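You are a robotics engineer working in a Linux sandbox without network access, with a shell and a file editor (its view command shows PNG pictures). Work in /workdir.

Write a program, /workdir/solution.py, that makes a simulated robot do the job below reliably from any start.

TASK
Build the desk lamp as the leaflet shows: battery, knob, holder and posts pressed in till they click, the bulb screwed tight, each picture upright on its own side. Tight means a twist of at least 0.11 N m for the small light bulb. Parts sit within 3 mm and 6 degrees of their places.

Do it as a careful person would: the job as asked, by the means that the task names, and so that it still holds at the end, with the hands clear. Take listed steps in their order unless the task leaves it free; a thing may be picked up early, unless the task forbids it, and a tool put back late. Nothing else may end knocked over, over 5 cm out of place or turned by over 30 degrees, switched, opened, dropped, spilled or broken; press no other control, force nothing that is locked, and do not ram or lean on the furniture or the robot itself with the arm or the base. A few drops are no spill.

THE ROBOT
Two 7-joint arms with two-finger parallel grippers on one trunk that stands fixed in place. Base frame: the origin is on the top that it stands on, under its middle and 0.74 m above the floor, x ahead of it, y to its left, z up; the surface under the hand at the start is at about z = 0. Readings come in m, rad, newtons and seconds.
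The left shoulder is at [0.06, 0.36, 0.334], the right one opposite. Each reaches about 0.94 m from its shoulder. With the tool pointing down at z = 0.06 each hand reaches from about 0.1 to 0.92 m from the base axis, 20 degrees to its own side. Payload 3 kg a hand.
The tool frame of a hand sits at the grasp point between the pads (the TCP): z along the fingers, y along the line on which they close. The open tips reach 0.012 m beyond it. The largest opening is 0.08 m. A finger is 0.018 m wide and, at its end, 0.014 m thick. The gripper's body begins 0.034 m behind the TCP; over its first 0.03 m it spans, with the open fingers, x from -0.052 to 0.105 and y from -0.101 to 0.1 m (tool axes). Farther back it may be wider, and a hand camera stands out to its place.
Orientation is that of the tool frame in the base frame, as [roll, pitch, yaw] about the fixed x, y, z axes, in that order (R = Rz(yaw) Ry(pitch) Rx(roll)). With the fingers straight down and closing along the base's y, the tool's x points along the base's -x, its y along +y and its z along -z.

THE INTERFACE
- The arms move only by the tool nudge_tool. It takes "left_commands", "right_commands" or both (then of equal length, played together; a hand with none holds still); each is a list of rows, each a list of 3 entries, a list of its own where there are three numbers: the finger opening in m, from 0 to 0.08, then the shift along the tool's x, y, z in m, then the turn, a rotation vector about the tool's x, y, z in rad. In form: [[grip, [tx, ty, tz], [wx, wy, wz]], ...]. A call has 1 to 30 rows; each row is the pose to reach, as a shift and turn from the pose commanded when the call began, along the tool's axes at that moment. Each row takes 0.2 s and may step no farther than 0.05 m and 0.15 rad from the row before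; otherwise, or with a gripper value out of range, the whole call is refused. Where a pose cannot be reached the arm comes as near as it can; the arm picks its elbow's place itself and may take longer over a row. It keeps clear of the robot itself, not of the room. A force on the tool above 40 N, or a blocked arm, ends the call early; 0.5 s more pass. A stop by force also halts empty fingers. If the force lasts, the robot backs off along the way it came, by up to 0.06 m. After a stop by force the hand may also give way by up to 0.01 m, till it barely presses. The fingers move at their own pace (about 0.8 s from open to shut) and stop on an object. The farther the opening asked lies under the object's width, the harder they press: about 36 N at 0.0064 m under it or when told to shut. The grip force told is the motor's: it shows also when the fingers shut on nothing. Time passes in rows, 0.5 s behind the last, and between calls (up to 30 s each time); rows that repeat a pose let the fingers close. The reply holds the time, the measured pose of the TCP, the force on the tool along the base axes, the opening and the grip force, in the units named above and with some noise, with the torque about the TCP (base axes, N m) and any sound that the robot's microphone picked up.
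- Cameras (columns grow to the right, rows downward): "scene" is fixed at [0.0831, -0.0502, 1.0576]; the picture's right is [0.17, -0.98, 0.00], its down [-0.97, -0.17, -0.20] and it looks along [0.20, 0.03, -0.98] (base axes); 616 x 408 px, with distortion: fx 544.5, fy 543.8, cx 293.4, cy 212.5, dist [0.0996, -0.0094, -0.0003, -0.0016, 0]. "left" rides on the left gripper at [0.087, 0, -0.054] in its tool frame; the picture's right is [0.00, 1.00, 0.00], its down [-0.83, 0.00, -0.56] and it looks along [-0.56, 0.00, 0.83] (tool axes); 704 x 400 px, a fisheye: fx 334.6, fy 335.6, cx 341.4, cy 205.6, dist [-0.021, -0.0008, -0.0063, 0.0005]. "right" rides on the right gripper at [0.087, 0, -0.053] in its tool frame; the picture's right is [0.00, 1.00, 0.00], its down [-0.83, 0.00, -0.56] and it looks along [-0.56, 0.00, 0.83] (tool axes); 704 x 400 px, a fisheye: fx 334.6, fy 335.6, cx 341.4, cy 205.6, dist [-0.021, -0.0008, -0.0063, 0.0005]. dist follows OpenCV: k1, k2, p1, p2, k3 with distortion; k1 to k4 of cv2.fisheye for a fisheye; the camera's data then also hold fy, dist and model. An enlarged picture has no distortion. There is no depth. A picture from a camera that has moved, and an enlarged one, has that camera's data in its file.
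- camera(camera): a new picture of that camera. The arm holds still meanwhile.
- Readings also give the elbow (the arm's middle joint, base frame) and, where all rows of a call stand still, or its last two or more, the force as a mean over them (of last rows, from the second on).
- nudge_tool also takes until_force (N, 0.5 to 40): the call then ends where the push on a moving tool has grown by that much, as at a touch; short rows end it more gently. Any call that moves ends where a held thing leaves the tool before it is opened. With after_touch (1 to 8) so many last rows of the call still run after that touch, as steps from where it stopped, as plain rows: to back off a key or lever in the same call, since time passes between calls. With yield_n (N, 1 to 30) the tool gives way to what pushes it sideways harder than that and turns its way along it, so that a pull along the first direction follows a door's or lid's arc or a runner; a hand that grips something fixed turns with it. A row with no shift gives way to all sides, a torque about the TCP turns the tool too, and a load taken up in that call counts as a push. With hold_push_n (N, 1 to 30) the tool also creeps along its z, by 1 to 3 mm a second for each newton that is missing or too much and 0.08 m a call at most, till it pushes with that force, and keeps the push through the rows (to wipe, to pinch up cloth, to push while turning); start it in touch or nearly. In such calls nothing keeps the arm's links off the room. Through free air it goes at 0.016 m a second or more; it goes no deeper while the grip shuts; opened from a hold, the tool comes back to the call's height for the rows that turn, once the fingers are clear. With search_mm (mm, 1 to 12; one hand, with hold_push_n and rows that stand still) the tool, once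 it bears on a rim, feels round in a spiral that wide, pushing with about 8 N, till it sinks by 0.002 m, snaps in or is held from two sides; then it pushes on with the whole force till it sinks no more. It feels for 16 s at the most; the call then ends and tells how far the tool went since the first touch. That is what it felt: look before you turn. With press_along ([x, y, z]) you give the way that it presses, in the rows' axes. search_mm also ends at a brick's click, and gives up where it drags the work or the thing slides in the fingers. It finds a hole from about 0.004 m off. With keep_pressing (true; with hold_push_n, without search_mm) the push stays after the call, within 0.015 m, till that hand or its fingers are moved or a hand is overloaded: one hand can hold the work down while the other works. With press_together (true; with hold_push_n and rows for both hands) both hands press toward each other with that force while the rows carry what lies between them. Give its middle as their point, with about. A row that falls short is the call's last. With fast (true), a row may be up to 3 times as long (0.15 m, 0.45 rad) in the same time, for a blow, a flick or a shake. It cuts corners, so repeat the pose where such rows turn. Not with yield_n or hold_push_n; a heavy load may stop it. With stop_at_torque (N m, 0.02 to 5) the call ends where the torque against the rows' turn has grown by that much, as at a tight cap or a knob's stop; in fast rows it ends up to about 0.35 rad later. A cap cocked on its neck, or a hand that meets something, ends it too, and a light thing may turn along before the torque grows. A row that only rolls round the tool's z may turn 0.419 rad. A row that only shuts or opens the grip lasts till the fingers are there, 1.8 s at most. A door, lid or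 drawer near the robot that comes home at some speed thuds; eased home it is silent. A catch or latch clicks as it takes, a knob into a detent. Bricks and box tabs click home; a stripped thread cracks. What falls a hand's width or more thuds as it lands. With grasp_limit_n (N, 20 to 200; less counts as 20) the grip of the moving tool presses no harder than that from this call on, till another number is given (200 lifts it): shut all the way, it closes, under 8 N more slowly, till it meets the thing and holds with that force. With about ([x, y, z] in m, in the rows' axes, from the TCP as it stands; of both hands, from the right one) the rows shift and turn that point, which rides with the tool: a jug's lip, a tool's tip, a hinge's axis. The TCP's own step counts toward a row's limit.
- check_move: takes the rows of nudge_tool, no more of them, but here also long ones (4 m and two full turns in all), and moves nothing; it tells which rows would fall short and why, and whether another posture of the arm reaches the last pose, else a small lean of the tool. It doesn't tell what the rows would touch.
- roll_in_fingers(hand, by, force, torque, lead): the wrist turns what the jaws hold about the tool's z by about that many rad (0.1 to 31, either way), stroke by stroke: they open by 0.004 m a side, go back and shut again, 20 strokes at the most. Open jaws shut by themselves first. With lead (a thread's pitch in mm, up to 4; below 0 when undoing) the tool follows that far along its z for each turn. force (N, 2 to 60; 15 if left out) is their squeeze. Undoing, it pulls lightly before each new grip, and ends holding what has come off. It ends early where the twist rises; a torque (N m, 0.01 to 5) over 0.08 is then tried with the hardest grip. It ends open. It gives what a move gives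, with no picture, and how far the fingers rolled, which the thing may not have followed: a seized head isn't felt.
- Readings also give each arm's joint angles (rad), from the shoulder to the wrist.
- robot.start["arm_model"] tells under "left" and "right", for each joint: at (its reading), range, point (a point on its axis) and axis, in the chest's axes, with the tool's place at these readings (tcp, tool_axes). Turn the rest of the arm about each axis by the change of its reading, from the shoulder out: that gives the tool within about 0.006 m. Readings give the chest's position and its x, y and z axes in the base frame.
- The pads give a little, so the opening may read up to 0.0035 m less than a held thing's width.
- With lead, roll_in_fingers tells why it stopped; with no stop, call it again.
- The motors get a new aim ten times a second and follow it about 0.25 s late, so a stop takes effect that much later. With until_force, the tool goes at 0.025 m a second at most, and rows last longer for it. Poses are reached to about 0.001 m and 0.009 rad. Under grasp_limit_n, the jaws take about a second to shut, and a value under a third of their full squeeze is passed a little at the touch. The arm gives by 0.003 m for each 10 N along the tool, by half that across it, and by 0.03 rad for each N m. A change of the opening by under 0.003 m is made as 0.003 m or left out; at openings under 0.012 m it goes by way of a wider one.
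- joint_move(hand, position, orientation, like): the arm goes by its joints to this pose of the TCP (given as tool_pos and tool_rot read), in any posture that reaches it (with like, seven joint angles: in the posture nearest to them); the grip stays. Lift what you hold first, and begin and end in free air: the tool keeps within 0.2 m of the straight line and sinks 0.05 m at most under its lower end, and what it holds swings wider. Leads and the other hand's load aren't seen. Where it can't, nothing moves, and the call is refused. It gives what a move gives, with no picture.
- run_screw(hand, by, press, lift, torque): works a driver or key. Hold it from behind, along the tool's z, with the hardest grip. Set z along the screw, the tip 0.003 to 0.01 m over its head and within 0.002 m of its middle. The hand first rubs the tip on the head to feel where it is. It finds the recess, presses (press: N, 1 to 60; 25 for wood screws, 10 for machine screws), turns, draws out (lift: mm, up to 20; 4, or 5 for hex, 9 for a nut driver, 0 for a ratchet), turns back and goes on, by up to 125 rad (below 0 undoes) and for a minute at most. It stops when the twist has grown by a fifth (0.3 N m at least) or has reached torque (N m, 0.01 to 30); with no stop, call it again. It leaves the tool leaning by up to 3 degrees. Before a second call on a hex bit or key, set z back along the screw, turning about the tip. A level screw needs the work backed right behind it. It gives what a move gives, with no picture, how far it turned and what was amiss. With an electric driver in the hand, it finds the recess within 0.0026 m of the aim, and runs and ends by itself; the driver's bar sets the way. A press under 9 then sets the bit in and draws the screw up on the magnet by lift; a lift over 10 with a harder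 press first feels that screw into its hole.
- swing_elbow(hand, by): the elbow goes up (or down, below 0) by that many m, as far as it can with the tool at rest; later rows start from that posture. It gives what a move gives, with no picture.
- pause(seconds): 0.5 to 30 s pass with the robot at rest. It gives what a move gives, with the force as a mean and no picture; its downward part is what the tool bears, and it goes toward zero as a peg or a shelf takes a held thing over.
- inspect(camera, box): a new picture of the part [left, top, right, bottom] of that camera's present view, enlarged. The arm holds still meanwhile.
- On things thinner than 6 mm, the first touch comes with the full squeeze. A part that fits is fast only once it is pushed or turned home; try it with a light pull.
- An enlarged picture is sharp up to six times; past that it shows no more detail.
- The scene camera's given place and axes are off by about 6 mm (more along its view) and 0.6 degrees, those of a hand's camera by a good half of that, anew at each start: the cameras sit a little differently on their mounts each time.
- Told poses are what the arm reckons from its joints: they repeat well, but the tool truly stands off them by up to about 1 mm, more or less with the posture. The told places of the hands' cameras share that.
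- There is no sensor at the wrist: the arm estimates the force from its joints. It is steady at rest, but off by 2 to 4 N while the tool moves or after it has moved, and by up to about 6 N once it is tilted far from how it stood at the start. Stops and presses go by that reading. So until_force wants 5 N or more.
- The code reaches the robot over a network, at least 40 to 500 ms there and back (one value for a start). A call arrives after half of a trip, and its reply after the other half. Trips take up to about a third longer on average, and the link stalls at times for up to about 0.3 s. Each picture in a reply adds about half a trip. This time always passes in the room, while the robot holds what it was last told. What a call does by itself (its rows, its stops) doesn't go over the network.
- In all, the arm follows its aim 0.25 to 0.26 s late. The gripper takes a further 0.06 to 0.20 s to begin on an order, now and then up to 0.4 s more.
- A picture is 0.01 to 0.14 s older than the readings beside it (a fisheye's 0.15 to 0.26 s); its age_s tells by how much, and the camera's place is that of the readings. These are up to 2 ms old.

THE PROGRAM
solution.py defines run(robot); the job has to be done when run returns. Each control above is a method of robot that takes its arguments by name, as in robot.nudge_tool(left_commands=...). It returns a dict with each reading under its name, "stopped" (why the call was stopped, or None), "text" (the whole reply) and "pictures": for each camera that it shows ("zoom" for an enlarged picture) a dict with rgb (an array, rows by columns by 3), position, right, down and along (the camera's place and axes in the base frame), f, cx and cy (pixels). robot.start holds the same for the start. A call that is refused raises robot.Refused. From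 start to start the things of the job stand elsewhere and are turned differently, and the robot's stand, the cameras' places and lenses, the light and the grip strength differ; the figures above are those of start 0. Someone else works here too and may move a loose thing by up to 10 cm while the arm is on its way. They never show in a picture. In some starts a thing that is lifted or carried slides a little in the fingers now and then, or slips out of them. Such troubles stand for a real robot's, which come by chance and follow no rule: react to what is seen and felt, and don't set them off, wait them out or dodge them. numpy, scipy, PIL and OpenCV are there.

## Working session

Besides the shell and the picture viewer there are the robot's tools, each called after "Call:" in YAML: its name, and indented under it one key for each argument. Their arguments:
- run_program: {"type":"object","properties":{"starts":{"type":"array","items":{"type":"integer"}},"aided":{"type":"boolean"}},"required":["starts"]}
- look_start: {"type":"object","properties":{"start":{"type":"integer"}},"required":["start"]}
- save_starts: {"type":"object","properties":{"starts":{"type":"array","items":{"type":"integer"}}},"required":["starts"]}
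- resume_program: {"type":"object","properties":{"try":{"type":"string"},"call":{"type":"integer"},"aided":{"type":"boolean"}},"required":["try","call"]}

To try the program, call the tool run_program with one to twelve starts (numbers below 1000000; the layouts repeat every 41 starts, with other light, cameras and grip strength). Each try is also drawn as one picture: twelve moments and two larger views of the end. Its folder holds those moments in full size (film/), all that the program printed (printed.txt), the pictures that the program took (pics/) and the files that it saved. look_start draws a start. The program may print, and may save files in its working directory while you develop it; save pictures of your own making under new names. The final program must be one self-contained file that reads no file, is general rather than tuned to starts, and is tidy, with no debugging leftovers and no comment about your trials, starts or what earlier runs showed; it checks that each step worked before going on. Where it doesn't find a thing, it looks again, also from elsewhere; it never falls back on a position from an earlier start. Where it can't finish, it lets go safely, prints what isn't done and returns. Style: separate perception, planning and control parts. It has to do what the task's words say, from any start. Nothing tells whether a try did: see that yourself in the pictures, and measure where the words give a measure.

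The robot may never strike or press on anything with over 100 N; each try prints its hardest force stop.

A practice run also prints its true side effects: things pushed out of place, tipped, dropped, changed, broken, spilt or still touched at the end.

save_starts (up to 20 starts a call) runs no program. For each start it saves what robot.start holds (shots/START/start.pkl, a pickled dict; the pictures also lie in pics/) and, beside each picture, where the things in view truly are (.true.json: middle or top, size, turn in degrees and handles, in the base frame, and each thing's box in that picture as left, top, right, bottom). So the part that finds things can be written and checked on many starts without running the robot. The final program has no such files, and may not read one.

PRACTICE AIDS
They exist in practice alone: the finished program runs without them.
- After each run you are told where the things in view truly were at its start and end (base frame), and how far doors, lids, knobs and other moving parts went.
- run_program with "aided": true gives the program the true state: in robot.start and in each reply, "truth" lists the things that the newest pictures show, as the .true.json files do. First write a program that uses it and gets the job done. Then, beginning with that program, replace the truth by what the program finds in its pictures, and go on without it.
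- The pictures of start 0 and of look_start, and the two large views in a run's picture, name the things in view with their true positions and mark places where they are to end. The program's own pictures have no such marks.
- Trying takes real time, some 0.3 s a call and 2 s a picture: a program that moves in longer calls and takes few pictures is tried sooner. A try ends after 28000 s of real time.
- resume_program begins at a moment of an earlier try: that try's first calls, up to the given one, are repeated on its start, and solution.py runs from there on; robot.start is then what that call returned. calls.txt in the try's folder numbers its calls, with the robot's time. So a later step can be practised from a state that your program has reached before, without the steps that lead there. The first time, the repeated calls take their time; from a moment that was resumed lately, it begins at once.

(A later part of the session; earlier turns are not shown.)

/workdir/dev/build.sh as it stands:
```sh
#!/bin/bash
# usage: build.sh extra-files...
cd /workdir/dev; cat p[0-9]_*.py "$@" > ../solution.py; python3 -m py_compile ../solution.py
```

```bash
cd /workdir/dev; ./build.sh x_debug.py && echo built; cat x_debug.py | head -130
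```

```text
built


# ---- development hooks (not part of the final program) ----
import pickle, time, sys, traceback, os
np.set_printoptions(precision=2, suppress=True, linewidth=170)
_D = dict(calls=0, fits=0, crew=None, t0=time.time())
_logf = open('log.txt', 'w', buffering=1); _print0 = print
def print(*a, **k):
    _print0(*a, **k, file=_logf)
    if str(a[0]).startswith(('Stopped', 'The lamp')): _print0(*a)
def _who(n=2):
    f = sys._getframe(n); names = []
    while f and len(names) < 6:
        if f.f_code.co_name not in ('act', 'play', 'glide', 'steer', 'swing', '_act', 'rise', '_moved', 'rest', 'set_grip', '<genexpr>', '<module>', 'run', '_run', 'wrapper'): names.append(f.f_code.co_name)
        f = f.f_back
    return names[0] if names else ''
_act0 = Link.act
def _act(self, control, **a):
    _D['calls'] += 1
    r = _act0(self, control, **a)
    if r.get('truth'):
        with open('truth.pkl', 'ab') as f: pickle.dump((_D['calls'], r['truth']), f)
    if control == 'inspect':
        if r.get('heard'): print('     heard at inspect', r['heard'])
        return r
    hand = a.get('hand') or ('left' if 'left_commands' in a else 'right' if 'right_commands' in a else _D.get('hand', 'left'))
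    _D['hand'] = hand
    extra = {k: v[:60] if isinstance(v, str) else v for k, v in r.items() if k not in _D.setdefault('keys', set(self.robot.start)) and k not in ('truth',) and 'mean force' not in k and 'joints allow' not in k and not k.startswith('stop')}
    opts = {k: v for k, v in a.items() if k not in ('left_commands', 'right_commands', 'position', 'orientation', 'like', 'hand', 'seconds')}
    rows = a.get(hand + '_commands')
    print('%4d %6.1f %-9s %-5s %-10s' % (_D['calls'], r['clock'], _who(), hand, control[:10]), np.array(r[hand + '_tool_pos']) * 1e3, 'F', np.array(r[hand + '_force']).round(1),
          'Mz %.2f w %.1f g %.0f' % (r[hand + '_torque'][2], r[hand + '_grip_width'] * 1e3, r[hand + '_grasp_force']),
          ('rows %d %s' % (len(rows), np.r_[rows[-1][1], rows[-1][2]] * 1e3)) if rows else '', opts or '', extra or '', (r['stopped'] or '').replace('the force on the tool changed by as much as was asked', 'force').split('; the commanded')[0])
    with open('texts.txt', 'a') as f: f.write('--- %d %s\n%s\n' % (_D['calls'], control, r['text']))
    return r
Link.act = _act
_snap0 = Eye.snap
def _snap(self, *a, **k):
    v = _snap0(self, *a, **k); v.call = _D['calls']; v.hand = self.arm.hand; v.tool = self.arm.pose
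    return v
Eye.snap = _snap
def _name(shape):
    for k, v in list(globals().items()) + list(PANELS.items()):
        if v is shape: return k
    return shape.pieces and [(type(p).__name__, p.points, p.colour, p.traced) for p in shape.pieces]
_refine0 = refine
def refine(views, thing, frame, spread, reach, blockers=()):
    pose, match = _refine0(views, thing, frame, spread, reach, blockers)
    who = sys._getframe(1).f_code.co_name
    who = sys._getframe(2).f_code.co_name if who == 'settle' else who
    if who not in ('respin', 'spot', 'find_leaflet', 'in_fingers', 'in_seat', 'study'): _record(who, views, thing, frame, spread, reach, blockers, pose, match)
    return pose, match
_inf0 = in_fingers
def in_fingers(view, held, tool, spread=IN_HAND):
    pose, match = _inf0(view, held, tool, spread); _record('gauge' if spread is IN_HAND else 'taker', [view], held, tool, spread, .002, [], pose, match); return pose, match
_ins0 = in_seat
def in_seat(view, thing, blockers, spread=SEATED):
    pose, match = _ins0(view, thing, blockers, spread); _record('confirm' if spread is SEATED else 'berth', [view], thing, thing.pose, spread, .003, blockers, pose, match); return pose, match
_study0 = study
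def study(views, lead, known):
    t0 = time.process_time(); find = _study0(views, lead, known); print('     study score %.2f at' % find.score, find.thing.middle * 1e3, 'z axis', find.thing.pose[:3, 2], '%.0fs' % (time.process_time() - t0))
    for v in views: _record('study', [v], lead, lead.pose, TUMBLED, .005, known, find.thing.pose, match_of(v, lead.shape, find.thing.pose, known))
    return find
_leads0 = leads
def leads(views, shape, known):
    t0 = time.process_time(); out = _leads0(views, shape, known); print('     leads', [(t.middle[:2] * 1e3).round().tolist() for t in out[:6]], '%.0fs' % (time.process_time() - t0)); return out
def _record(who, views, thing, frame, spread, reach, blockers, pose, match):
        _D['fits'] += 1; v = views[-1]
        d = step_of(inv(frame) @ pose @ inv(thing.pose) @ frame)
        print('     fit %d (call %d) %s %s match %.2f moved' % (_D['fits'], v.call, who, str(_name(thing.shape))[:8], match), d * 1e3)
        with open('fits.pkl', 'ab') as f:
            pickle.dump(dict(n=_D['fits'], call=v.call, who=who, shape=_name(thing.shape), prior=thing.pose, pose=pose, frame=frame, spread=spread, reach=reach, match=match,
                             blockers=[(_name(b.shape), b.pose) for b in blockers], hands=[(_name(b.shape), b.pose) for b in v.hands], cam=v.pose, f=v.f, c=v.centre, tool=v.tool,
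                             balance=v.balance, jpg=cv2.imencode('.jpg', v.rgb, [cv2.IMWRITE_JPEG_QUALITY, 97])[1]), f)
_wide0 = Scout.wide_views
def _wide(self, survey):
    vs = _wide0(self, survey)
    for v in vs:
        with open('wide.pkl', 'ab') as f:
            pickle.dump(dict(call=v.call, hands=[(_name(b.shape), b.pose) for b in v.hands], cam=v.pose, f=v.f, c=v.centre, balance=v.balance, jpg=cv2.imencode('.jpg', v.rgb, [cv2.IMWRITE_JPEG_QUALITY, 97])[1]), f)
    return vs
Scout.wide_views = _wide
_run0 = run
def run(robot):
    try: _run0(robot)
    except Exception:
        print('Error', traceback.format_exc()); _print0(traceback.format_exc()[-600:])
    print('===== end after call', _D['calls'], 'cpu %.0f real %.0f' % (time.process_time(), time.time() - _D['t0']))
_fit0 = Builder.fit
def _fit(self, part):
    _D['crew'] = self.crew
    c = self.crew
    print('=====', part.name, 'after call', _D['calls'], 'cpu %.0f real %.0f' % (time.process_time(), time.time() - _D['t0']))
    state = dict(things={n: (_name(t.shape), t.pose) for n, t in c.world.things.items()}, carriers=dict(c.world.carriers), wall=c.world.right_wall, calls=_D['calls'],
                 eyes={h: (e.mount, e.balance, {k: v for k, v in e.lens.items()}) for h, e in c.eyes.items()}, start={k: v for k, v in c.link.robot.start.items() if k != 'pictures'} if 'start' not in _D else _D['start'],
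                 grips={h: a.grip for h, a in c.arms.items()}, part=part.name)
    pickle.dump(state, open('state_%s.pkl' % part.name.replace(' ', ''), 'wb'))
    return _fit0(self, part)
Builder.fit = _fit
def _shape(n): return PANELS[n] if n in PANELS else globals()[n]
def restore(robot, path):
    st = pickle.load(open(path, 'rb')); _D['start'] = st['start']; _D['calls'] = st['calls']
    now = dict(robot.start)
    robot.start.setdefault('arm_model', st['start']['arm_model'])
    robot.start['pictures'] = {h: st['eyes'][h][2] for h in HANDS}
    for k, v in st['start'].items(): robot.start.setdefault(k, v)
    b = Builder(robot); c = b.crew
    c.link.act('pause', seconds=.5)
    for h in HANDS:
        c.eyes[h].mount, c.eyes[h].balance, _ = st['eyes'][h]; c.arms[h].grip = st['grips'][h]; c.arms[h].aim = c.arms[h].pose
    for n, (s, p) in st['things'].items(): c.world.put(n, Thing(_shape(s), p), st['carriers'][n])
    c.world.right_wall = st['wall']
    return b, [p.name for p in STEPS].index(st['part'])
```

Call:
run_program:
  starts: [24,28,29,9]

```text
start 24: the program ran to its end; ended at 2843 s after 1391 calls; force stops 0; side effects: none; picture: runs/039_start24/film.png
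truly, at the start (base frame, m): lamp base middle [0.385, -0.024, 0.018], turned 176.0 degrees; green tree panel middle [0.214, 0.402, 0.059], turned -64.0 degrees; blue rocket panel middle [0.286, 0.255, 0.059], turned -64.0 degrees; yellow star panel middle [0.323, 0.181, 0.059], turned -64.0 degrees; red heart panel middle [0.248, 0.327, 0.059], turned -64.0 degrees; lamp roof middle [0.202, -0.029, 0.012], turned 11.0 degrees; corner post middle [0.408, -0.181, 0.072], turned -86.0 degrees; corner post middle [0.412, -0.233, 0.072], turned -86.0 degrees; corner post middle [0.416, -0.285, 0.072], turned -86.0 degrees; corner post middle [0.42, -0.337, 0.072], turned -86.0 degrees; bulb holder middle [0.208, -0.306, 0.014], turned 146.0 degrees; small light bulb middle [0.211, -0.19, 0.014], turned -55.0 degrees; lamp battery middle [0.268, -0.442, 0.009], turned -58.0 degrees; dimmer knob middle [0.036, -0.238, 0.009], turned 48.0 degrees; lamp leaflet middle [0.568, -0.029, 0.133], turned -90.0 degrees; lamp parts stand middle [0.379, -0.262, 0.009], turned -86.0 degrees
truly, at the end (base frame, m): lamp base middle [0.381, -0.029, 0.018], turned 174.0 degrees; green tree panel middle [0.374, -0.098, 0.075], turned -6.0 degrees; blue rocket panel middle [0.417, -0.063, 0.075], turned -96.0 degrees; yellow star panel middle [0.338, -0.054, 0.075], turned -96.0 degrees; red heart panel middle [0.382, -0.019, 0.075], turned -6.0 degrees; lamp roof middle [0.379, -0.058, 0.142], turned 84.0 degrees; corner post middle [0.413, -0.103, 0.074], turned -96.0 degrees; corner post middle [0.334, -0.094, 0.074], turned -6.0 degrees; corner post middle [0.422, -0.023, 0.074], turned -96.0 degrees; corner post middle [0.342, -0.014, 0.074], turned 84.0 degrees; lamp battery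 middle [0.412, 0.027, 0.029], turned 174.0 degrees; dimmer knob middle [0.352, 0.033, 0.033], turned -116.0 degrees
The lamp is built.

start 28: the program ran to its end; ended at 1338 s after 831 calls; force stops 0; side effects: none; picture: runs/039_start28/film.png
truly, at the start (base frame, m): lamp base middle [0.172, 0.04, 0.018], turned 52.0 degrees; green tree panel middle [0.391, 0.436, 0.059], turned -66.0 degrees; blue rocket panel middle [0.459, 0.287, 0.059], turned -66.0 degrees; yellow star panel middle [0.492, 0.212, 0.059], turned -66.0 degrees; red heart panel middle [0.422, 0.36, 0.059], turned -66.0 degrees; lamp roof middle [0.203, 0.25, 0.012], turned 173.0 degrees; corner post middle [0.441, -0.059, 0.072], turned -97.0 degrees; corner post middle [0.434, -0.111, 0.072], turned -97.0 degrees; corner post middle [0.428, -0.162, 0.072], turned -97.0 degrees; corner post middle [0.422, -0.214, 0.072], turned -97.0 degrees; bulb holder middle [0.368, 0.024, 0.014], turned 72.0 degrees; small light bulb middle [0.284, -0.25, 0.014], turned -21.0 degrees; lamp battery middle [0.335, -0.331, 0.009], turned 79.0 degrees; dimmer knob middle [0.526, -0.261, 0.009], turned 32.0 degrees; lamp leaflet middle [0.656, 0.093, 0.133], turned -91.0 degrees; panel stand middle [0.441, 0.323, 0.01], turned -66.0 degrees
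truly, at the end (base frame, m): lamp base middle [0.217, 0.03, 0.018], turned 50.0 degrees; green tree panel middle [0.163, 0.074, 0.075], turned -129.0 degrees; blue rocket panel middle [0.168, 0.019, 0.075], turned 140.0 degrees; yellow star panel middle [0.219, 0.081, 0.075], turned 141.0 degrees; red heart panel middle [0.225, 0.023, 0.075], turned -130.0 degrees; lamp roof middle [0.194, 0.05, 0.142], turned -129.0 degrees; corner post middle [0.137, 0.044, 0.074], turned 141.0 degrees; corner post middle [0.188, 0.106, 0.074], turned -129.0 degrees; corner post middle [0.199, -0.007, 0.074], turned -39.0 degrees; corner post middle [0.25, 0.055, 0.074], turned -130.0 degrees; bulb holder middle [0.194, 0.049, 0.028], turned -133.0 degrees; small light bulb middle [0.194, 0.049, 0.061], turned 0.0 degrees; lamp battery middle [0.246, -0.026, 0.029], turned 51.0 degrees; dimmer knob middle [0.284, 0.021, 0.033], turned 142.0 degrees
The lamp is built.

start 29: the program ran to its end; ended at 1627 s after 706 calls; force stops 0; side effects: none; picture: runs/039_start29/film.png
truly, at the start (base frame, m): lamp base middle [0.222, -0.128, 0.018], turned 47.0 degrees; green tree panel middle [0.385, 0.298, 0.059], turned -75.0 degrees; blue rocket panel middle [0.427, 0.139, 0.059], turned -75.0 degrees; yellow star panel middle [0.448, 0.06, 0.059], turned -75.0 degrees; red heart panel middle [0.403, 0.218, 0.059], turned -75.0 degrees; lamp roof middle [0.17, 0.154, 0.012], turned 23.0 degrees; corner post middle [0.416, -0.272, 0.072], turned -90.0 degrees; corner post middle [0.416, -0.324, 0.072], turned -90.0 degrees; corner post middle [0.416, -0.376, 0.072], turned -90.0 degrees; corner post middle [0.416, -0.428, 0.072], turned -90.0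 degrees; bulb holder middle [0.601, -0.266, 0.014], turned 106.0 degrees; small light bulb middle [0.255, -0.445, 0.014], turned -46.0 degrees; lamp battery middle [0.517, -0.419, 0.009], turned 7.0 degrees; dimmer knob middle [0.235, -0.333, 0.009], turned -35.0 degrees; lamp leaflet middle [0.633, -0.009, 0.133], turned -90.0 degrees; lamp parts stand middle [0.381, -0.35, 0.009], turned -90.0 degrees
truly, at the end (base frame, m): lamp base middle [0.412, 0.374, 0.028], turned -48.0 degrees; green tree panel middle [0.514, 0.337, 0.059], turned -91.0 degrees; blue rocket panel middle [0.508, 0.175, 0.058], turned -91.0 degrees; yellow star panel middle [0.516, 0.13, 0.069], turned -84.0 degrees; red heart panel middle [0.512, 0.256, 0.059], turned -91.0 degrees; lamp roof middle [0.17, 0.154, 0.012], turned 23.0 degrees; corner post middle [0.416, -0.272, 0.072], turned -90.0 degrees; corner post middle [0.416, -0.324, 0.072], turned -90.0 degrees; corner post middle [0.416, -0.376, 0.072], turned -90.0 degrees; corner post middle [0.416, -0.428, 0.072], turned -90.0 degrees; bulb holder middle [0.199, -0.111, 0.019], turned -86.0 degrees; small light bulb middle [0.255, -0.445, 0.014], turned -46.0 degrees; lamp battery middle [0.351, 0.354, 0.032], turned -49.0 degrees; dimmer knob middle [0.391, 0.309, 0.041], turned -27.0 degrees
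Stopped: the holder couldn't be fitted. Not fitted: holder, bulb, post 1, post 2, post 3, post 4, tree, rocket, star, heart, roof.

start 9: the program ran to its end; ended at 1661 s after 864 calls; force stops 0; side effects: none; picture: runs/039_start9/film.png
truly, at the start (base frame, m): lamp base middle [0.17, 0.018, 0.018], turned -72.0 degrees; green tree panel middle [0.387, 0.518, 0.059], turned -77.0 degrees; blue rocket panel middle [0.423, 0.358, 0.059], turned -77.0 degrees; yellow star panel middle [0.441, 0.278, 0.059], turned -77.0 degrees; red heart panel middle [0.402, 0.437, 0.059], turned -77.0 degrees; lamp roof middle [0.261, 0.28, 0.012], turned -173.0 degrees; corner post middle [0.52, 0.025, 0.072], turned -100.0 degrees; corner post middle [0.51, -0.027, 0.072], turned -100.0 degrees; corner post middle [0.501, -0.078, 0.072], turned -100.0 degrees; corner post middle [0.492, -0.129, 0.072], turned -100.0 degrees; bulb holder middle [0.375, 0.105, 0.014], turned -135.0 degrees; small light bulb middle [0.415, -0.201, 0.014], turned 22.0 degrees; lamp battery middle [0.507, -0.293, 0.009], turned 163.0 degrees; dimmer knob middle [0.306, -0.208, 0.009], turned 149.0 degrees; lamp leaflet middle [0.671, 0.081, 0.133], turned -91.0 degrees; panel stand middle [0.412, 0.398, 0.01], turned -77.0 degrees
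truly, at the end (base frame, m): lamp base middle [0.197, -0.077, 0.018], turned -73.0 degrees; green tree panel middle [0.264, -0.058, 0.075], turned -73.0 degrees; blue rocket panel middle [0.215, -0.03, 0.075], turned 17.0 degrees; yellow star panel middle [0.238, -0.107, 0.075], turned 16.0 degrees; red heart panel middle [0.188, -0.081, 0.075], turned -73.0 degrees; lamp roof middle [0.226, -0.07, 0.142], turned -163.0 degrees; corner post middle [0.253, -0.019, 0.074], turned -74.0 degrees; corner post middle [0.275, -0.096, 0.074], turned 106.0 degrees; corner post middle [0.176, -0.042, 0.074], turned -164.0 degrees; corner post middle [0.199, -0.119, 0.074], turned -74.0 degrees; bulb holder middle [0.226, -0.069, 0.028], turned -77.0 degrees; small light bulb middle [0.226, -0.069, 0.061], turned 150.0 degrees; lamp battery middle [0.134, -0.07, 0.029], turned -73.0 degrees; dimmer knob middle [0.152, -0.128, 0.033], turned -138.0 degrees
The lamp is built.
```

View /workdir/runs/039_start29/film.png

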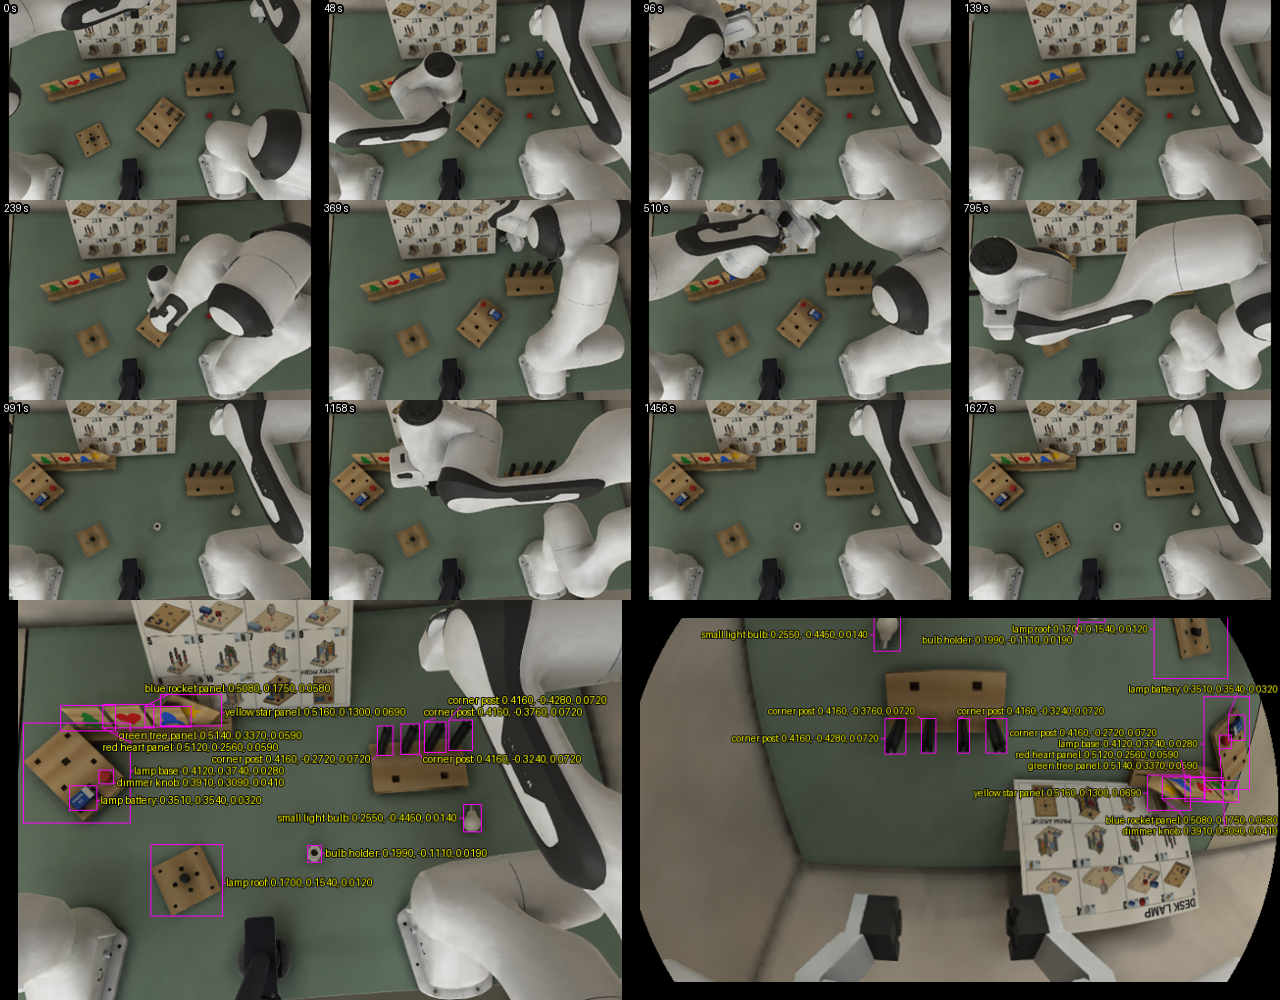

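```bash
cd /workdir; for s in 29 24 28 9; do echo "## $s"; awk '/^ *[0-9]+ +[0-9.]+ /{c=$1} /^=====/{p=$2} /^Setback|study|^Error|^Stopped|^The /{ if ($0 !~ /fit [0-9]+ /) print c, p, $0}' runs/039_start$s/log.txt; done; grep ===== runs/039_start29/log.txt
```

```text
## 29
347 holder Setback: the holder stands proud
362 holder Setback: the base isn't where it was
389 holder Setback: not found: base
412 holder Setback: not found: base
427 holder Setback: the base isn't where it was
499 holder      study score 0.66 at [ 199.81 -110.31   18.56] z axis [ 0.   -0.01  1.  ] 7s
515 holder Setback: the base isn't where it was
546 holder Setback: the base isn't where it was
565 holder Setback: the base isn't where it was
584 holder Setback: the base isn't where it was
657 holder      study score 0.64 at [ 199.5  -110.36   18.66] z axis [ 0.01 -0.02  1.  ] 6s
675 holder Setback: the base isn't where it was
675 holder Stopped: the holder couldn't be fitted. Not fitted: holder, bulb, post 1, post 2, post 3, post 4, tree, rocket, star, heart, roof.
## 24
170 knob      study score 0.90 at [219.35 115.41   8.25] z axis [-0. -0.  1.] 3s
319 bulb Setback: the bulb slipped out of the fingers
339 bulb      study score 0.40 at [758.97 323.53  14.11] z axis [0.34 0.9  0.26] 1s
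361 bulb      study score 0.80 at [ 235.03 -188.7    14.11] z axis [-0.97 -0.03  0.26] 4s
739 tree Setback: the tree or something else was in the fingers' way
768 tree Setback: the tree or something else was in the fingers' way
801 tree      study score 0.58 at [366.24 478.5   58.49] z axis [-0.06 -0.03 -1.  ] 6s
816 tree      study score 0.57 at [366.35 478.38  58.8 ] z axis [-0.06 -0.03 -1.  ] 6s
923 tree Setback: the tree didn't go in
985 tree Setback: the tree didn't go in
999 tree Setback: the base isn't where it was
1023 tree Setback: the tree isn't where it was
1067 tree      study score 1.23 at [278.26 121.11   1.5 ] z axis [0. 1. 0.] 6s
1127 tree      study score 1.29 at [279.19 179.82   1.5 ] z axis [-0.01  1.   -0.  ] 6s
1355 roof The lamp is built.
## 28
827 roof The lamp is built.
## 9
277 holder Setback: joint_move was refused: it found no way there; nothing moved
860 roof The lamp is built.
===== battery after call 85 cpu 48 real 251
===== knob after call 126 cpu 51 real 338
===== holder after call 170 cpu 58 real 451
===== end after call 706 cpu 413 real 2098
```

```bash
cd /workdir; awk '/^ *[0-9]+ +[0-9.]+ /{c=$1} c>=268 && c<=364' runs/039_start29/log.txt | cut -c1-230
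```

```text
 268  539.3 travel    left  nudge_tool [ 200.2 -109.2   89. ] F [-0.4 -0.7  0.8] Mz 0.08 w 26.3 g 28 rows 2 [ 0.8   0.32 39.99 -0.   -0.    0.  ] {'until_force': 10.0}  
 269  540.6 snap      left  pause      [ 200.2 -109.    89.1] F [-0.5 -0.7  0.7] Mz 0.04 w 26.3 g 28    
     fit 55 (call 270) locate BASE match 0.84 moved [ 0.2  -0.02 -0.2   4.22  1.74 -0.97]
     fit 56 (call 271) gauge HOLDER match 0.65 moved [-0.03 -0.01  0.04  0.77  0.55 -7.21]
 272  543.6 line_up   left  nudge_tool [ 200.8 -109.3   70.1] F [ 0.2 -0.3  0. ] Mz 0.04 w 25.9 g 28 rows 1 [ 0.75  0.38 18.71 -4.11  1.14 10.2 ] {'until_force': 8.0}  
 273  544.9 snap      left  pause      [ 201.  -109.4   70.4] F [ 0.3 -0.1 -0.2] Mz 0.07 w 25.9 g 28    
     fit 57 (call 274) locate BASE match 0.84 moved [-0.05 -0.25 -0.27  4.46  1.88  0.76]
     fit 58 (call 275) gauge HOLDER match 0.58 moved [ -0.04   0.08   0.04   2.26   0.65 131.95]
 276  548.2 travel    left  joint_move [ 200.4 -109.    89.3] F [-1.   1.4 -1.3] Mz -0.22 w 25.9 g 28    
 277  549.5 snap      left  pause      [ 200.4 -109.    89.2] F [-1.   1.4 -1.4] Mz -0.21 w 25.9 g 28    
     fit 59 (call 278) locate BASE match 0.86 moved [ 0.04 -0.16 -0.32  3.18  3.6   0.76]
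     fit 60 (call 279) gauge HOLDER match 0.69 moved [   0.02   -0.1    -0.02   -1.95   -0.57 -136.11]
 280  552.9 travel    left  nudge_tool [ 200.3 -109.4  129.4] F [-1.2  1.5 -0.4] Mz -0.29 w 25.9 g 28 rows 2 [ -0.8   -0.27 -39.99   0.     0.     0.  ]   
 281  555.9 travel    left  joint_move [ 200.  -108.5  129.4] F [-1.1  0.1 -0.2] Mz -0.17 w 25.9 g 28    
 282  558.4 travel    left  nudge_tool [ 199.8 -108.9   89.2] F [-1.   0.3 -0.5] Mz -0.14 w 25.9 g 28 rows 2 [ 0.6   0.26 39.99  0.    0.    0.  ] {'until_force': 10.0}  
 283  559.7 snap      left  pause      [ 199.9 -108.8   89.3] F [-1.1  0.3 -0.5] Mz -0.16 w 25.9 g 28    
     fit 61 (call 284) locate BASE match 0.77 moved [-0.33 -0.26 -0.33  0.88  2.8  -0.33]
     fit 62 (call 285) gauge HOLDER match 0.71 moved [ 0.04  0.03 -0.02 -0.    1.52 -2.33]
 286  562.8 line_up   left  nudge_tool [ 199.7 -109.    70. ] F [1.5 0.1 0.2] Mz -0.06 w 25.9 g 28 rows 1 [ 0.05 -0.07 19.1  -1.4  -4.62  3.76] {'until_force': 8.0}  
 287  564.1 snap      left  pause      [ 199.9 -108.9   70.1] F [1.5 0.1 0.2] Mz -0.07 w 25.9 g 28    
     fit 63 (call 288) locate BASE match 0.77 moved [ 0.23  0.   -0.27  0.96  3.34  1.  ]
     fit 64 (call 289) gauge HOLDER match 0.63 moved [-0.01 -0.01  0.01  0.71  0.79  6.36]
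 290  567.0 line_up   left  nudge_tool [ 200.2 -108.8   62.7] F [-0.4  0.5 -0.2] Mz -0.05 w 25.9 g 27 rows 1 [ 0.11  0.01  7.82 -0.71  3.48 -9.67] {'until_force': 8.0}  
 291  568.4 home_in   left  pause      [ 200.1 -108.8   62.7] F [-0.6  1.  -0.5] Mz -0.08 w 25.9 g 28    
 292  569.5 home_in   left  nudge_tool [ 200.1 -108.8   62.5] F [ 1.3  2.1 -1.1] Mz -0.17 w 25.9 g 28 rows 1 [-0.21 -0.2   0.42 -2.53 -6.47 -1.61]   
 293  571.3 home_in   left  nudge_tool [ 199.5 -108.8   56.4] F [-0.1  2.4  1.1] Mz -0.04 w 25.9 g 27 rows 5 [ 0.12  0.03  6.    0.   -0.    0.  ]   
 294  572.6 home_in   left  pause      [ 199.4 -108.8   56.2] F [-0.2  2.5  1.1] Mz -0.06 w 25.9 g 28    
 295  574.5 home_in   left  nudge_tool [ 199.9 -108.8   55.8] F [ 0.   0.8 -1.1] Mz 0.08 w 25.9 g 28 rows 5 [-0.01  0.34 -0.    0.    0.    0.  ]   
 296  575.8 home_in   left  pause      [ 200.  -108.8   56. ] F [-0.1  0.8 -1.1] Mz 0.09 w 25.9 g 28    
 297  578.2 lower     left  nudge_tool [ 200.  -109.9   50.8] F [-0.4  1.2  0.2] Mz 0.04 w 25.6 g 28 rows 10 [ 0.29  0.08 15.    0.    0.    0.  ] {'until_force': 8.0}  stopped in row 8 (left hand): force
 298  579.6 relax     left  pause      [ 200.  -109.9   50.8] F [-0.3  1.2 -0.1] Mz 0.01 w 25.6 g 28    
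 299  580.6 relax     left  nudge_tool [ 200.  -109.9   50.8] F [-0.4  1.3 -0.2] Mz 0.02 w 25.6 g 28 rows 1 [ 0.    0.   -0.    0.02 -1.99  1.01]   
 300  583.9 insert    left  nudge_tool [ 199.6 -110.1   48. ] F [-0.8  0.5 -1. ] Mz -0.10 w 25.6 g 28 rows 14 [ 0.45  0.11 19.52 -0.    0.   -0.  ] {'until_force': 32.0}  stopped in row 12 (left hand): force
 301  585.2 relax     left  pause      [ 199.6 -109.6   48. ] F [ 0.3 -0.8 -1.5] Mz -0.09 w 25.6 g 28    
 302  586.3 relax     left  nudge_tool [ 199.7 -109.    48.3] F [ 0.2  0.2 -0.9] Mz -0.09 w 25.6 g 28 rows 1 [ 0.48 -0.13 -0.01 -2.03 -0.   -1.  ]   
 303  587.6 snap      left  pause      [ 199.7 -108.9   48.3] F [ 0.2  0.2 -1. ] Mz -0.07 w 25.6 g 28    
     fit 65 (call 304) gauge HOLDER match 0.56 moved [ 0.03  0.01 -1.21  9.   63.66  1.22]
 305  589.7 let_go    left  nudge_tool [ 200.  -108.1   48. ] F [ 0.1  1.3 -1.1] Mz -0.08 w 36.7 g 0 rows 1 [ 0.  0.  0. -0.  0.  0.]   
 306  591.2 let_go    left  nudge_tool [ 199.3 -108.1  108.2] F [-0.2  0.8  0.3] Mz -0.01 w 36.7 g 0 rows 3 [ -1.92  -0.22 -59.97  -0.     0.     0.  ]   
 307  592.5 return_to left  pause      [ 199.5 -108.5  108.3] F [0.2 1.5 0.6] Mz -0.03 w 36.7 g 0    
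 308  593.7 return_to left  nudge_tool [ 199.2 -110.1  107.7] F [-0.5  0.  -0.5] Mz 0.01 w 36.7 g 0 rows 1 [-1.03  0.37  0.33  4.33 -6.99  5.01]   
 309  595.0 snap      left  pause      [ 199.4 -110.2  107.8] F [-0.3  0.  -0.2] Mz 0.00 w 36.7 g 0    
     fit 66 (call 310) locate BASE match 0.80 moved [-0.21  2.17  0.04  1.07  3.8  15.85]
 311  596.6 press_home left  nudge_tool [ 192.6 -114.2   98.6] F [ 0.6  1.  -1.8] Mz 0.14 w 36.7 g 0 rows 1 [-5.92 -5.83  9.57 -2.   -1.    0.  ]   
 312  598.0 press_home left  nudge_tool [ 192.6 -114.2   98.6] F [ 1.   1.2 -1.4] Mz 0.09 w 0.0 g 22 rows 1 [ 0. -0. -0. -0.  0. -0.]   
 313  599.3 press_home left  pause      [ 192.6 -114.2   98.6] F [ 0.9  1.3 -1.5] Mz 0.11 w 0.0 g 22    
 314  601.9 press_home left  nudge_tool [ 192.4 -114.9   64. ] F [-1.3  0.   1. ] Mz -0.07 w 0.0 g 22 rows 2 [ 0.69 -0.09 42.15 -2.   -1.    0.  ] {'until_force': 8.0}  stopped in row 2 (left hand): force
 315  603.2 press_home left  pause      [ 192.4 -114.9   64.1] F [-1.3 -0.6 -0.2] Mz -0.04 w 0.0 g 22    
 316  605.9 press_home left  nudge_tool [ 191.9 -117.5   63.2] F [-1.2 -0.2  2.8] Mz -0.01 w 0.0 g 22 rows 8 [ 0.44  0.05 14.09  2.   -0.    0.  ] {'until_force': 32.0}  stopped in row 8 (left hand): force
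 317  607.6 press_home left  nudge_tool [ 191.7 -117.3  113. ] F [-1.1  1.8  0.2] Mz -0.14 w 0.0 g 21 rows 3 [ -1.5   -0.18 -49.98   0.     0.    -0.  ]   
 318  609.1 press_home left  nudge_tool [ 191.6 -117.3  113. ] F [-1.   1.9  0.1] Mz -0.15 w 40.0 g 0 rows 1 [ 0.  0.  0.  0.  0. -0.]   
 319  610.5 snap      left  pause      [ 191.6 -117.3  113. ] F [-1.1  1.8  0.2] Mz -0.13 w 40.0 g 0    
     fit 67 (call 320) locate BASE match 0.74 moved [ 0.14 -0.08 -0.3  -0.21  2.95 -0.67]
     fit 68 (call 321) confirm HOLDER match 0.63 moved [ -0.61   0.69   6.47 -23.98 -15.85  -3.36]
 322  612.7 return_to left  nudge_tool [ 200.1 -109.   108.1] F [ 0.3 -0.2 -1.1] Mz 0.04 w 40.0 g 0 rows 1 [ 9.67  5.72  4.68  1.78 -0.02 -7.  ]   
 323  614.0 snap      left  pause      [ 199.9 -109.2  108.2] F [ 0.4 -0.1 -0.6] Mz 0.03 w 40.0 g 0    
     fit 69 (call 324) locate BASE match 0.80 moved [ 0.36  0.28 -0.16  0.89  2.68  1.38]
 325  615.7 press_home left  nudge_tool [ 192.7 -114.6   98.5] F [ 0.2 -0.6  0.1] Mz 0.00 w 40.0 g 0 rows 1 [-6.7  -5.85 10.21  2.06 -0.99  2.  ]   
 326  617.1 press_home left  nudge_tool [ 192.5 -114.5   98.5] F [-0.4 -0.5 -0.4] Mz -0.03 w 0.0 g 22 rows 1 [ 0. -0.  0.  0. -0.  0.]   
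 327  618.5 press_home left  pause      [ 192.5 -114.5   98.5] F [-0.5 -0.5 -0.3] Mz -0.03 w 0.0 g 22    
 328  621.0 press_home left  nudge_tool [ 192.2 -114.9   63.4] F [-0.8 -0.2  0.8] Mz -0.11 w 0.0 g 21 rows 2 [ 1.37  0.24 42.26 -3.    1.   -0.01] {'until_force': 8.0}  stopped in row 2 (left hand): force
 329  622.3 press_home left  pause      [ 192.3 -114.8   63.5] F [-1.   0.   0.6] Mz -0.10 w 0.0 g 22    
 330  624.9 press_home left  nudge_tool [ 192.1 -114.9   63. ] F [-1.  -1.5  1.1] Mz -0.09 w 0.0 g 22 rows 8 [ 0.34  0.02 14.1   0.    0.    0.  ] {'until_force': 32.0}  stopped in row 8 (left hand): force
 331  626.4 press_home left  nudge_tool [ 193.  -114.1  113.2] F [-0.6 -0.7 -0.2] Mz -0.20 w 0.0 g 22 rows 3 [ -1.4   -0.28 -49.98   0.    -0.     0.  ]   
 332  627.8 press_home left  nudge_tool [ 192.9 -114.2  113.1] F [-0.6 -0.7 -0.4] Mz -0.18 w 40.0 g 0 rows 1 [-0.  0.  0.  0. -0.  0.]   
 333  629.2 snap      left  pause      [ 192.9 -114.2  113.1] F [-0.5 -0.6 -0.3] Mz -0.20 w 40.0 g 0    
     fit 70 (call 334) locate BASE match 0.78 moved [-0.18 -0.13 -0.23  0.31  4.33 -0.86]
     fit 71 (call 335) confirm HOLDER match 0.76 moved [ -0.53   0.57   4.9  -80.49 -52.58 -11.23]
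 336  631.5 return_to left  nudge_tool [ 198.7 -109.7  108.1] F [-0.2  1.1 -0.2] Mz 0.01 w 40.0 g 0 rows 1 [ 6.3   5.35  4.88 -1.97 -2.    1.01]   
 337  632.8 snap      left  pause      [ 198.7 -109.6  108.1] F [-0.1  1.  -0.1] Mz 0.01 w 40.0 g 0    
     fit 72 (call 338) locate BASE match 0.78 moved [-0.16 -0.27  0.03  0.48  4.14 -0.85]
 339  634.4 press_home left  nudge_tool [ 192.4 -114.5   98.3] F [-1.4  0.9 -1.1] Mz 0.00 w 40.0 g 0 rows 1 [-6.46 -5.04  9.9  -2.   -2.    0.01]   
 340  635.9 press_home left  nudge_tool [ 192.4 -114.4   98.3] F [-1.4  0.9 -1.1] Mz 0.01 w 0.0 g 22 rows 1 [ 0. -0.  0.  0.  0.  0.]   
 341  637.2 press_home left  pause      [ 192.4 -114.4   98.3] F [-1.5  1.  -1.1] Mz 0.00 w 0.0 g 22    
 342  639.9 press_home left  nudge_tool [ 192.4 -115.1   63.1] F [-0.3  0.9 -0.1] Mz 0.06 w 0.0 g 22 rows 2 [ 1.08 -0.07 41.86  0.    6.   -0.02] {'until_force': 8.0}  stopped in row 2 (left hand): force
 343  641.2 press_home left  pause      [ 192.6 -115.1   63.1] F [-0.3  0.7 -0.8] Mz 0.06 w 0.0 g 22    
 344  643.9 press_home left  nudge_tool [ 192.5 -116.2   62.5] F [-2.2  1.6  1.6] Mz 0.02 w 0.0 g 22 rows 8 [ 0.37 -0.16 14.    2.    2.   -0.01] {'until_force': 32.0}  stopped in row 8 (left hand): force
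 345  645.3 press_home left  nudge_tool [ 193.  -115.2  112.1] F [-1.   1.5  1.5] Mz -0.23 w 0.0 g 22 rows 3 [ -1.2   -0.08 -49.99  -0.    -0.     0.  ]   
 346  646.9 press_home left  nudge_tool [ 192.8 -115.5  112.1] F [-1.1  1.4  1.6] Mz -0.24 w 40.0 g 0 rows 1 [-0.  0.  0. -0. -0.  0.]   
 347  648.3 snap      left  pause      [ 192.8 -115.5  112.1] F [-1.1  1.4  1.6] Mz -0.22 w 40.0 g 0    
     fit 73 (call 348) locate BASE match 0.77 moved [ 0.12  0.05 -0.03 -0.2   2.99  1.46]
     fit 74 (call 349) confirm HOLDER match 0.76 moved [ -0.49   0.53   4.55 -79.93 -50.6  -11.57]
Setback: the holder stands proud
 350  655.6 travel    left  joint_move [ 199.5 -107.3  108.9] F [-1.7  1.9 -0.2] Mz -0.15 w 40.0 g 0    
 351  657.0 pick      left  nudge_tool [ 199.6 -107.4  108.9] F [-1.6  1.9 -0.3] Mz -0.16 w 60.1 g 0 rows 1 [ 0. -0.  0.  0. -0.  0.]   
 352  658.4 snap      left  pause      [ 199.5 -107.4  108.9] F [-1.7  1.9 -0.3] Mz -0.16 w 60.1 g 0    
     fit 75 (call 353) locate HOLDER match 0.51 moved [ 0.63 -3.49 -0.7   1.44 -0.88 -7.26]
 355  661.8 close_on  left  nudge_tool [ 199.5 -111.8   83.4] F [-2.   1.3  1.7] Mz 0.11 w 38.9 g 0 rows 2 [ 3.54 -1.08 25.86  1.66 -7.06  2.35] {'until_force': 8.0}  
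 356  663.2 close_on  left  pause      [ 199.7 -111.6   83.4] F [-1.9  1.4  1.6] Mz 0.09 w 38.9 g 0    
 357  666.5 close_on  left  nudge_tool [ 199.6 -111.5   47.5] F [-0.2 -0.2 -0.6] Mz 0.09 w 38.9 g 0 rows 12 [-0.29 -0.05 35.35  3.67  3.94  2.38] {'until_force': 8.0}  
 358  668.1 shut      left  nudge_tool [ 199.4 -111.5   47.7] F [-1.  -0.3 -0.4] Mz 0.07 w 26.3 g 29 rows 1 [ 0.  0.  0. -0. -0.  0.]   
 359  669.5 shut      left  pause      [ 199.4 -111.5   47.7] F [-1.2 -0.5 -0.2] Mz 0.09 w 26.3 g 28    
 360  671.2 pick      left  nudge_tool [ 199.2 -110.2   92.8] F [ 0.   0.3 -3.9] Mz -0.13 w 25.9 g 28 rows 4 [ -0.14   0.09 -45.    -0.    -0.     0.  ]   
 361  673.0 travel    left  joint_move [ 198.4 -107.9   88.8] F [-0.5  0.7 -5.4] Mz 0.08 w 25.9 g 28    
 362  674.3 snap      left  pause      [ 198.5 -107.9   88.8] F [-0.6  0.5 -5.4] Mz 0.07 w 25.9 g 28    
     fit 76 (call 363) locate BASE match 0.20 moved [ 0.42  0.16  0.04 -0.66 -0.2  10.88]
Setback: the base isn't where it was
```

```bash
cd /workdir/dev; export OMP_NUM_THREADS=1; awk '/^ *[0-9]+ +[0-9.]+ /{c=$1} c>=170 && c<=268 && /fit |close_on.*rows 1[0-9]|shut.*nudge|let_go.*rows 1|Setback/' ../runs/039_start29/log.txt | cut -c1-170; python3 dw.py 039_start29 "[54,56,58,60,62,64,65,68,71]" 3 520
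```

```text
     fit 42 (call 179) locate HOLDER match 0.75 moved [-0.02  0.63  0.57  1.4   0.43 -0.44]
 182  366.9 close_on  right nudge_tool [ 603.4 -272.4   15.6] F [ 1.3 -0.4  2.7] Mz -0.03 w 38.9 g 0 rows 12 [-0.52 -0.12 34.78  0.16 -0.68 -4.02] {'until_force': 8.0}  
 183  368.1 shut      right nudge_tool [ 603.3 -272.5   15.8] F [ 3.3 -0.1  2.2] Mz 0.04 w 27.4 g 28 rows 1 [ 0.  0.  0. -0.  0.  0.]   
     fit 43 (call 191) gauge HOLDER match 0.70 moved [ 0.41 -0.17  0.25 -5.95  1.33 -1.37]
 193  387.5 let_go    right nudge_tool [339.8  -5.5  15.9] F [ 0.1 -0.2  1.1] Mz -0.08 w 38.2 g 0 rows 1 [-0.  0.  0. -0.  0. -0.]   
     fit 44 (call 197) locate HOLDER match 0.14 moved [0.25 0.4  0.08 0.07 0.03 1.24]
     fit 45 (call 199) locate HOLDER match 0.68 moved [-0.07  0.33 -0.18  2.19  0.01 -6.37]
     fit 46 (call 205) locate HOLDER match 0.61 moved [ 0.35  0.54 -0.49  4.45  0.67 -4.62]
     fit 47 (call 211) locate HOLDER match 0.84 moved [-0.19  0.29  0.25  2.97 -0.06 -0.49]
 214  427.6 close_on  right nudge_tool [332.5   7.3  20.9] F [1.8 0.8 3.1] Mz 0.02 w 39.2 g 0 rows 12 [-0.7   0.04 35.42  0.59  3.3  -0.43] {'until_force': 8.0}  
 215  428.8 shut      right nudge_tool [332.5   7.2  20.9] F [1.9 0.7 3.2] Mz 0.02 w 26.6 g 28 rows 1 [ 0.  0.  0. -0. -0.  0.]   
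     fit 48 (call 223) gauge HOLDER match 0.71 moved [-0.21 -0.11  0.13 -2.84 -0.26  7.5 ]
 225  453.9 let_go    right nudge_tool [335.1  -5.2  21. ] F [0.5 1.  2.5] Mz 0.04 w 37.8 g 0 rows 1 [0. 0. 0. 0. 0. 0.]   
     fit 49 (call 229) locate HOLDER match 0.74 moved [-0.53  0.91  0.47  0.63 -0.77 -4.1 ]
     fit 50 (call 235) locate HOLDER match 0.80 moved [-0.07  0.05 -0.25 -0.23  0.79  0.41]
 238  479.1 close_on  right nudge_tool [333.8  -4.6  16.8] F [1.1 2.5 1.4] Mz -0.08 w 38.9 g 0 rows 12 [ 0.5  -0.83 35.32  0.84  4.04 -3.97] {'until_force': 8.0}  
 239  480.5 shut      right nudge_tool [333.6  -4.8  16.5] F [0.4 2.5 1.1] Mz -0.06 w 26.6 g 28 rows 1 [ 0. -0.  0.  0.  0.  0.]   
     fit 51 (call 250) gauge HOLDER match 0.56 moved [-0.16 -0.1  -0.22 20.87 -0.65 -5.21]
     fit 52 (call 251) taker HOLDER match 0.62 moved [-0.03  0.24  0.4  -5.06 -1.61  5.28]
 254  510.1 close_on  left  nudge_tool [459.4 -59.7 300. ] F [-0.4 -1.4  1.1] Mz 0.21 w 39.2 g 0 rows 12 [ 0.14 -0.45 35.13  3.95 -4.86 -0.  ] {'until_force': 8.0}  
 255  511.4 shut      left  nudge_tool [459.5 -59.5 300.2] F [ 0.7 -0.5  1.6] Mz 0.09 w 26.3 g 28 rows 1 [ 0. -0.  0. -0.  0.  0.]   
 257  514.0 let_go    right nudge_tool [468.3 -75.8 284.8] F [ 2.  -2.4  0.4] Mz -0.02 w 37.8 g 0 rows 1 [-0. -0.  0. -0.  0. -0.]   
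     fit 53 (call 264) locate BASE match 0.84 moved [ 0.69  0.47 -0.24  5.25  2.22 -0.18]
     fit 54 (call 265) gauge HOLDER match 0.71 moved [ -0.5   -0.04   0.25   0.28   8.74 239.35]
```

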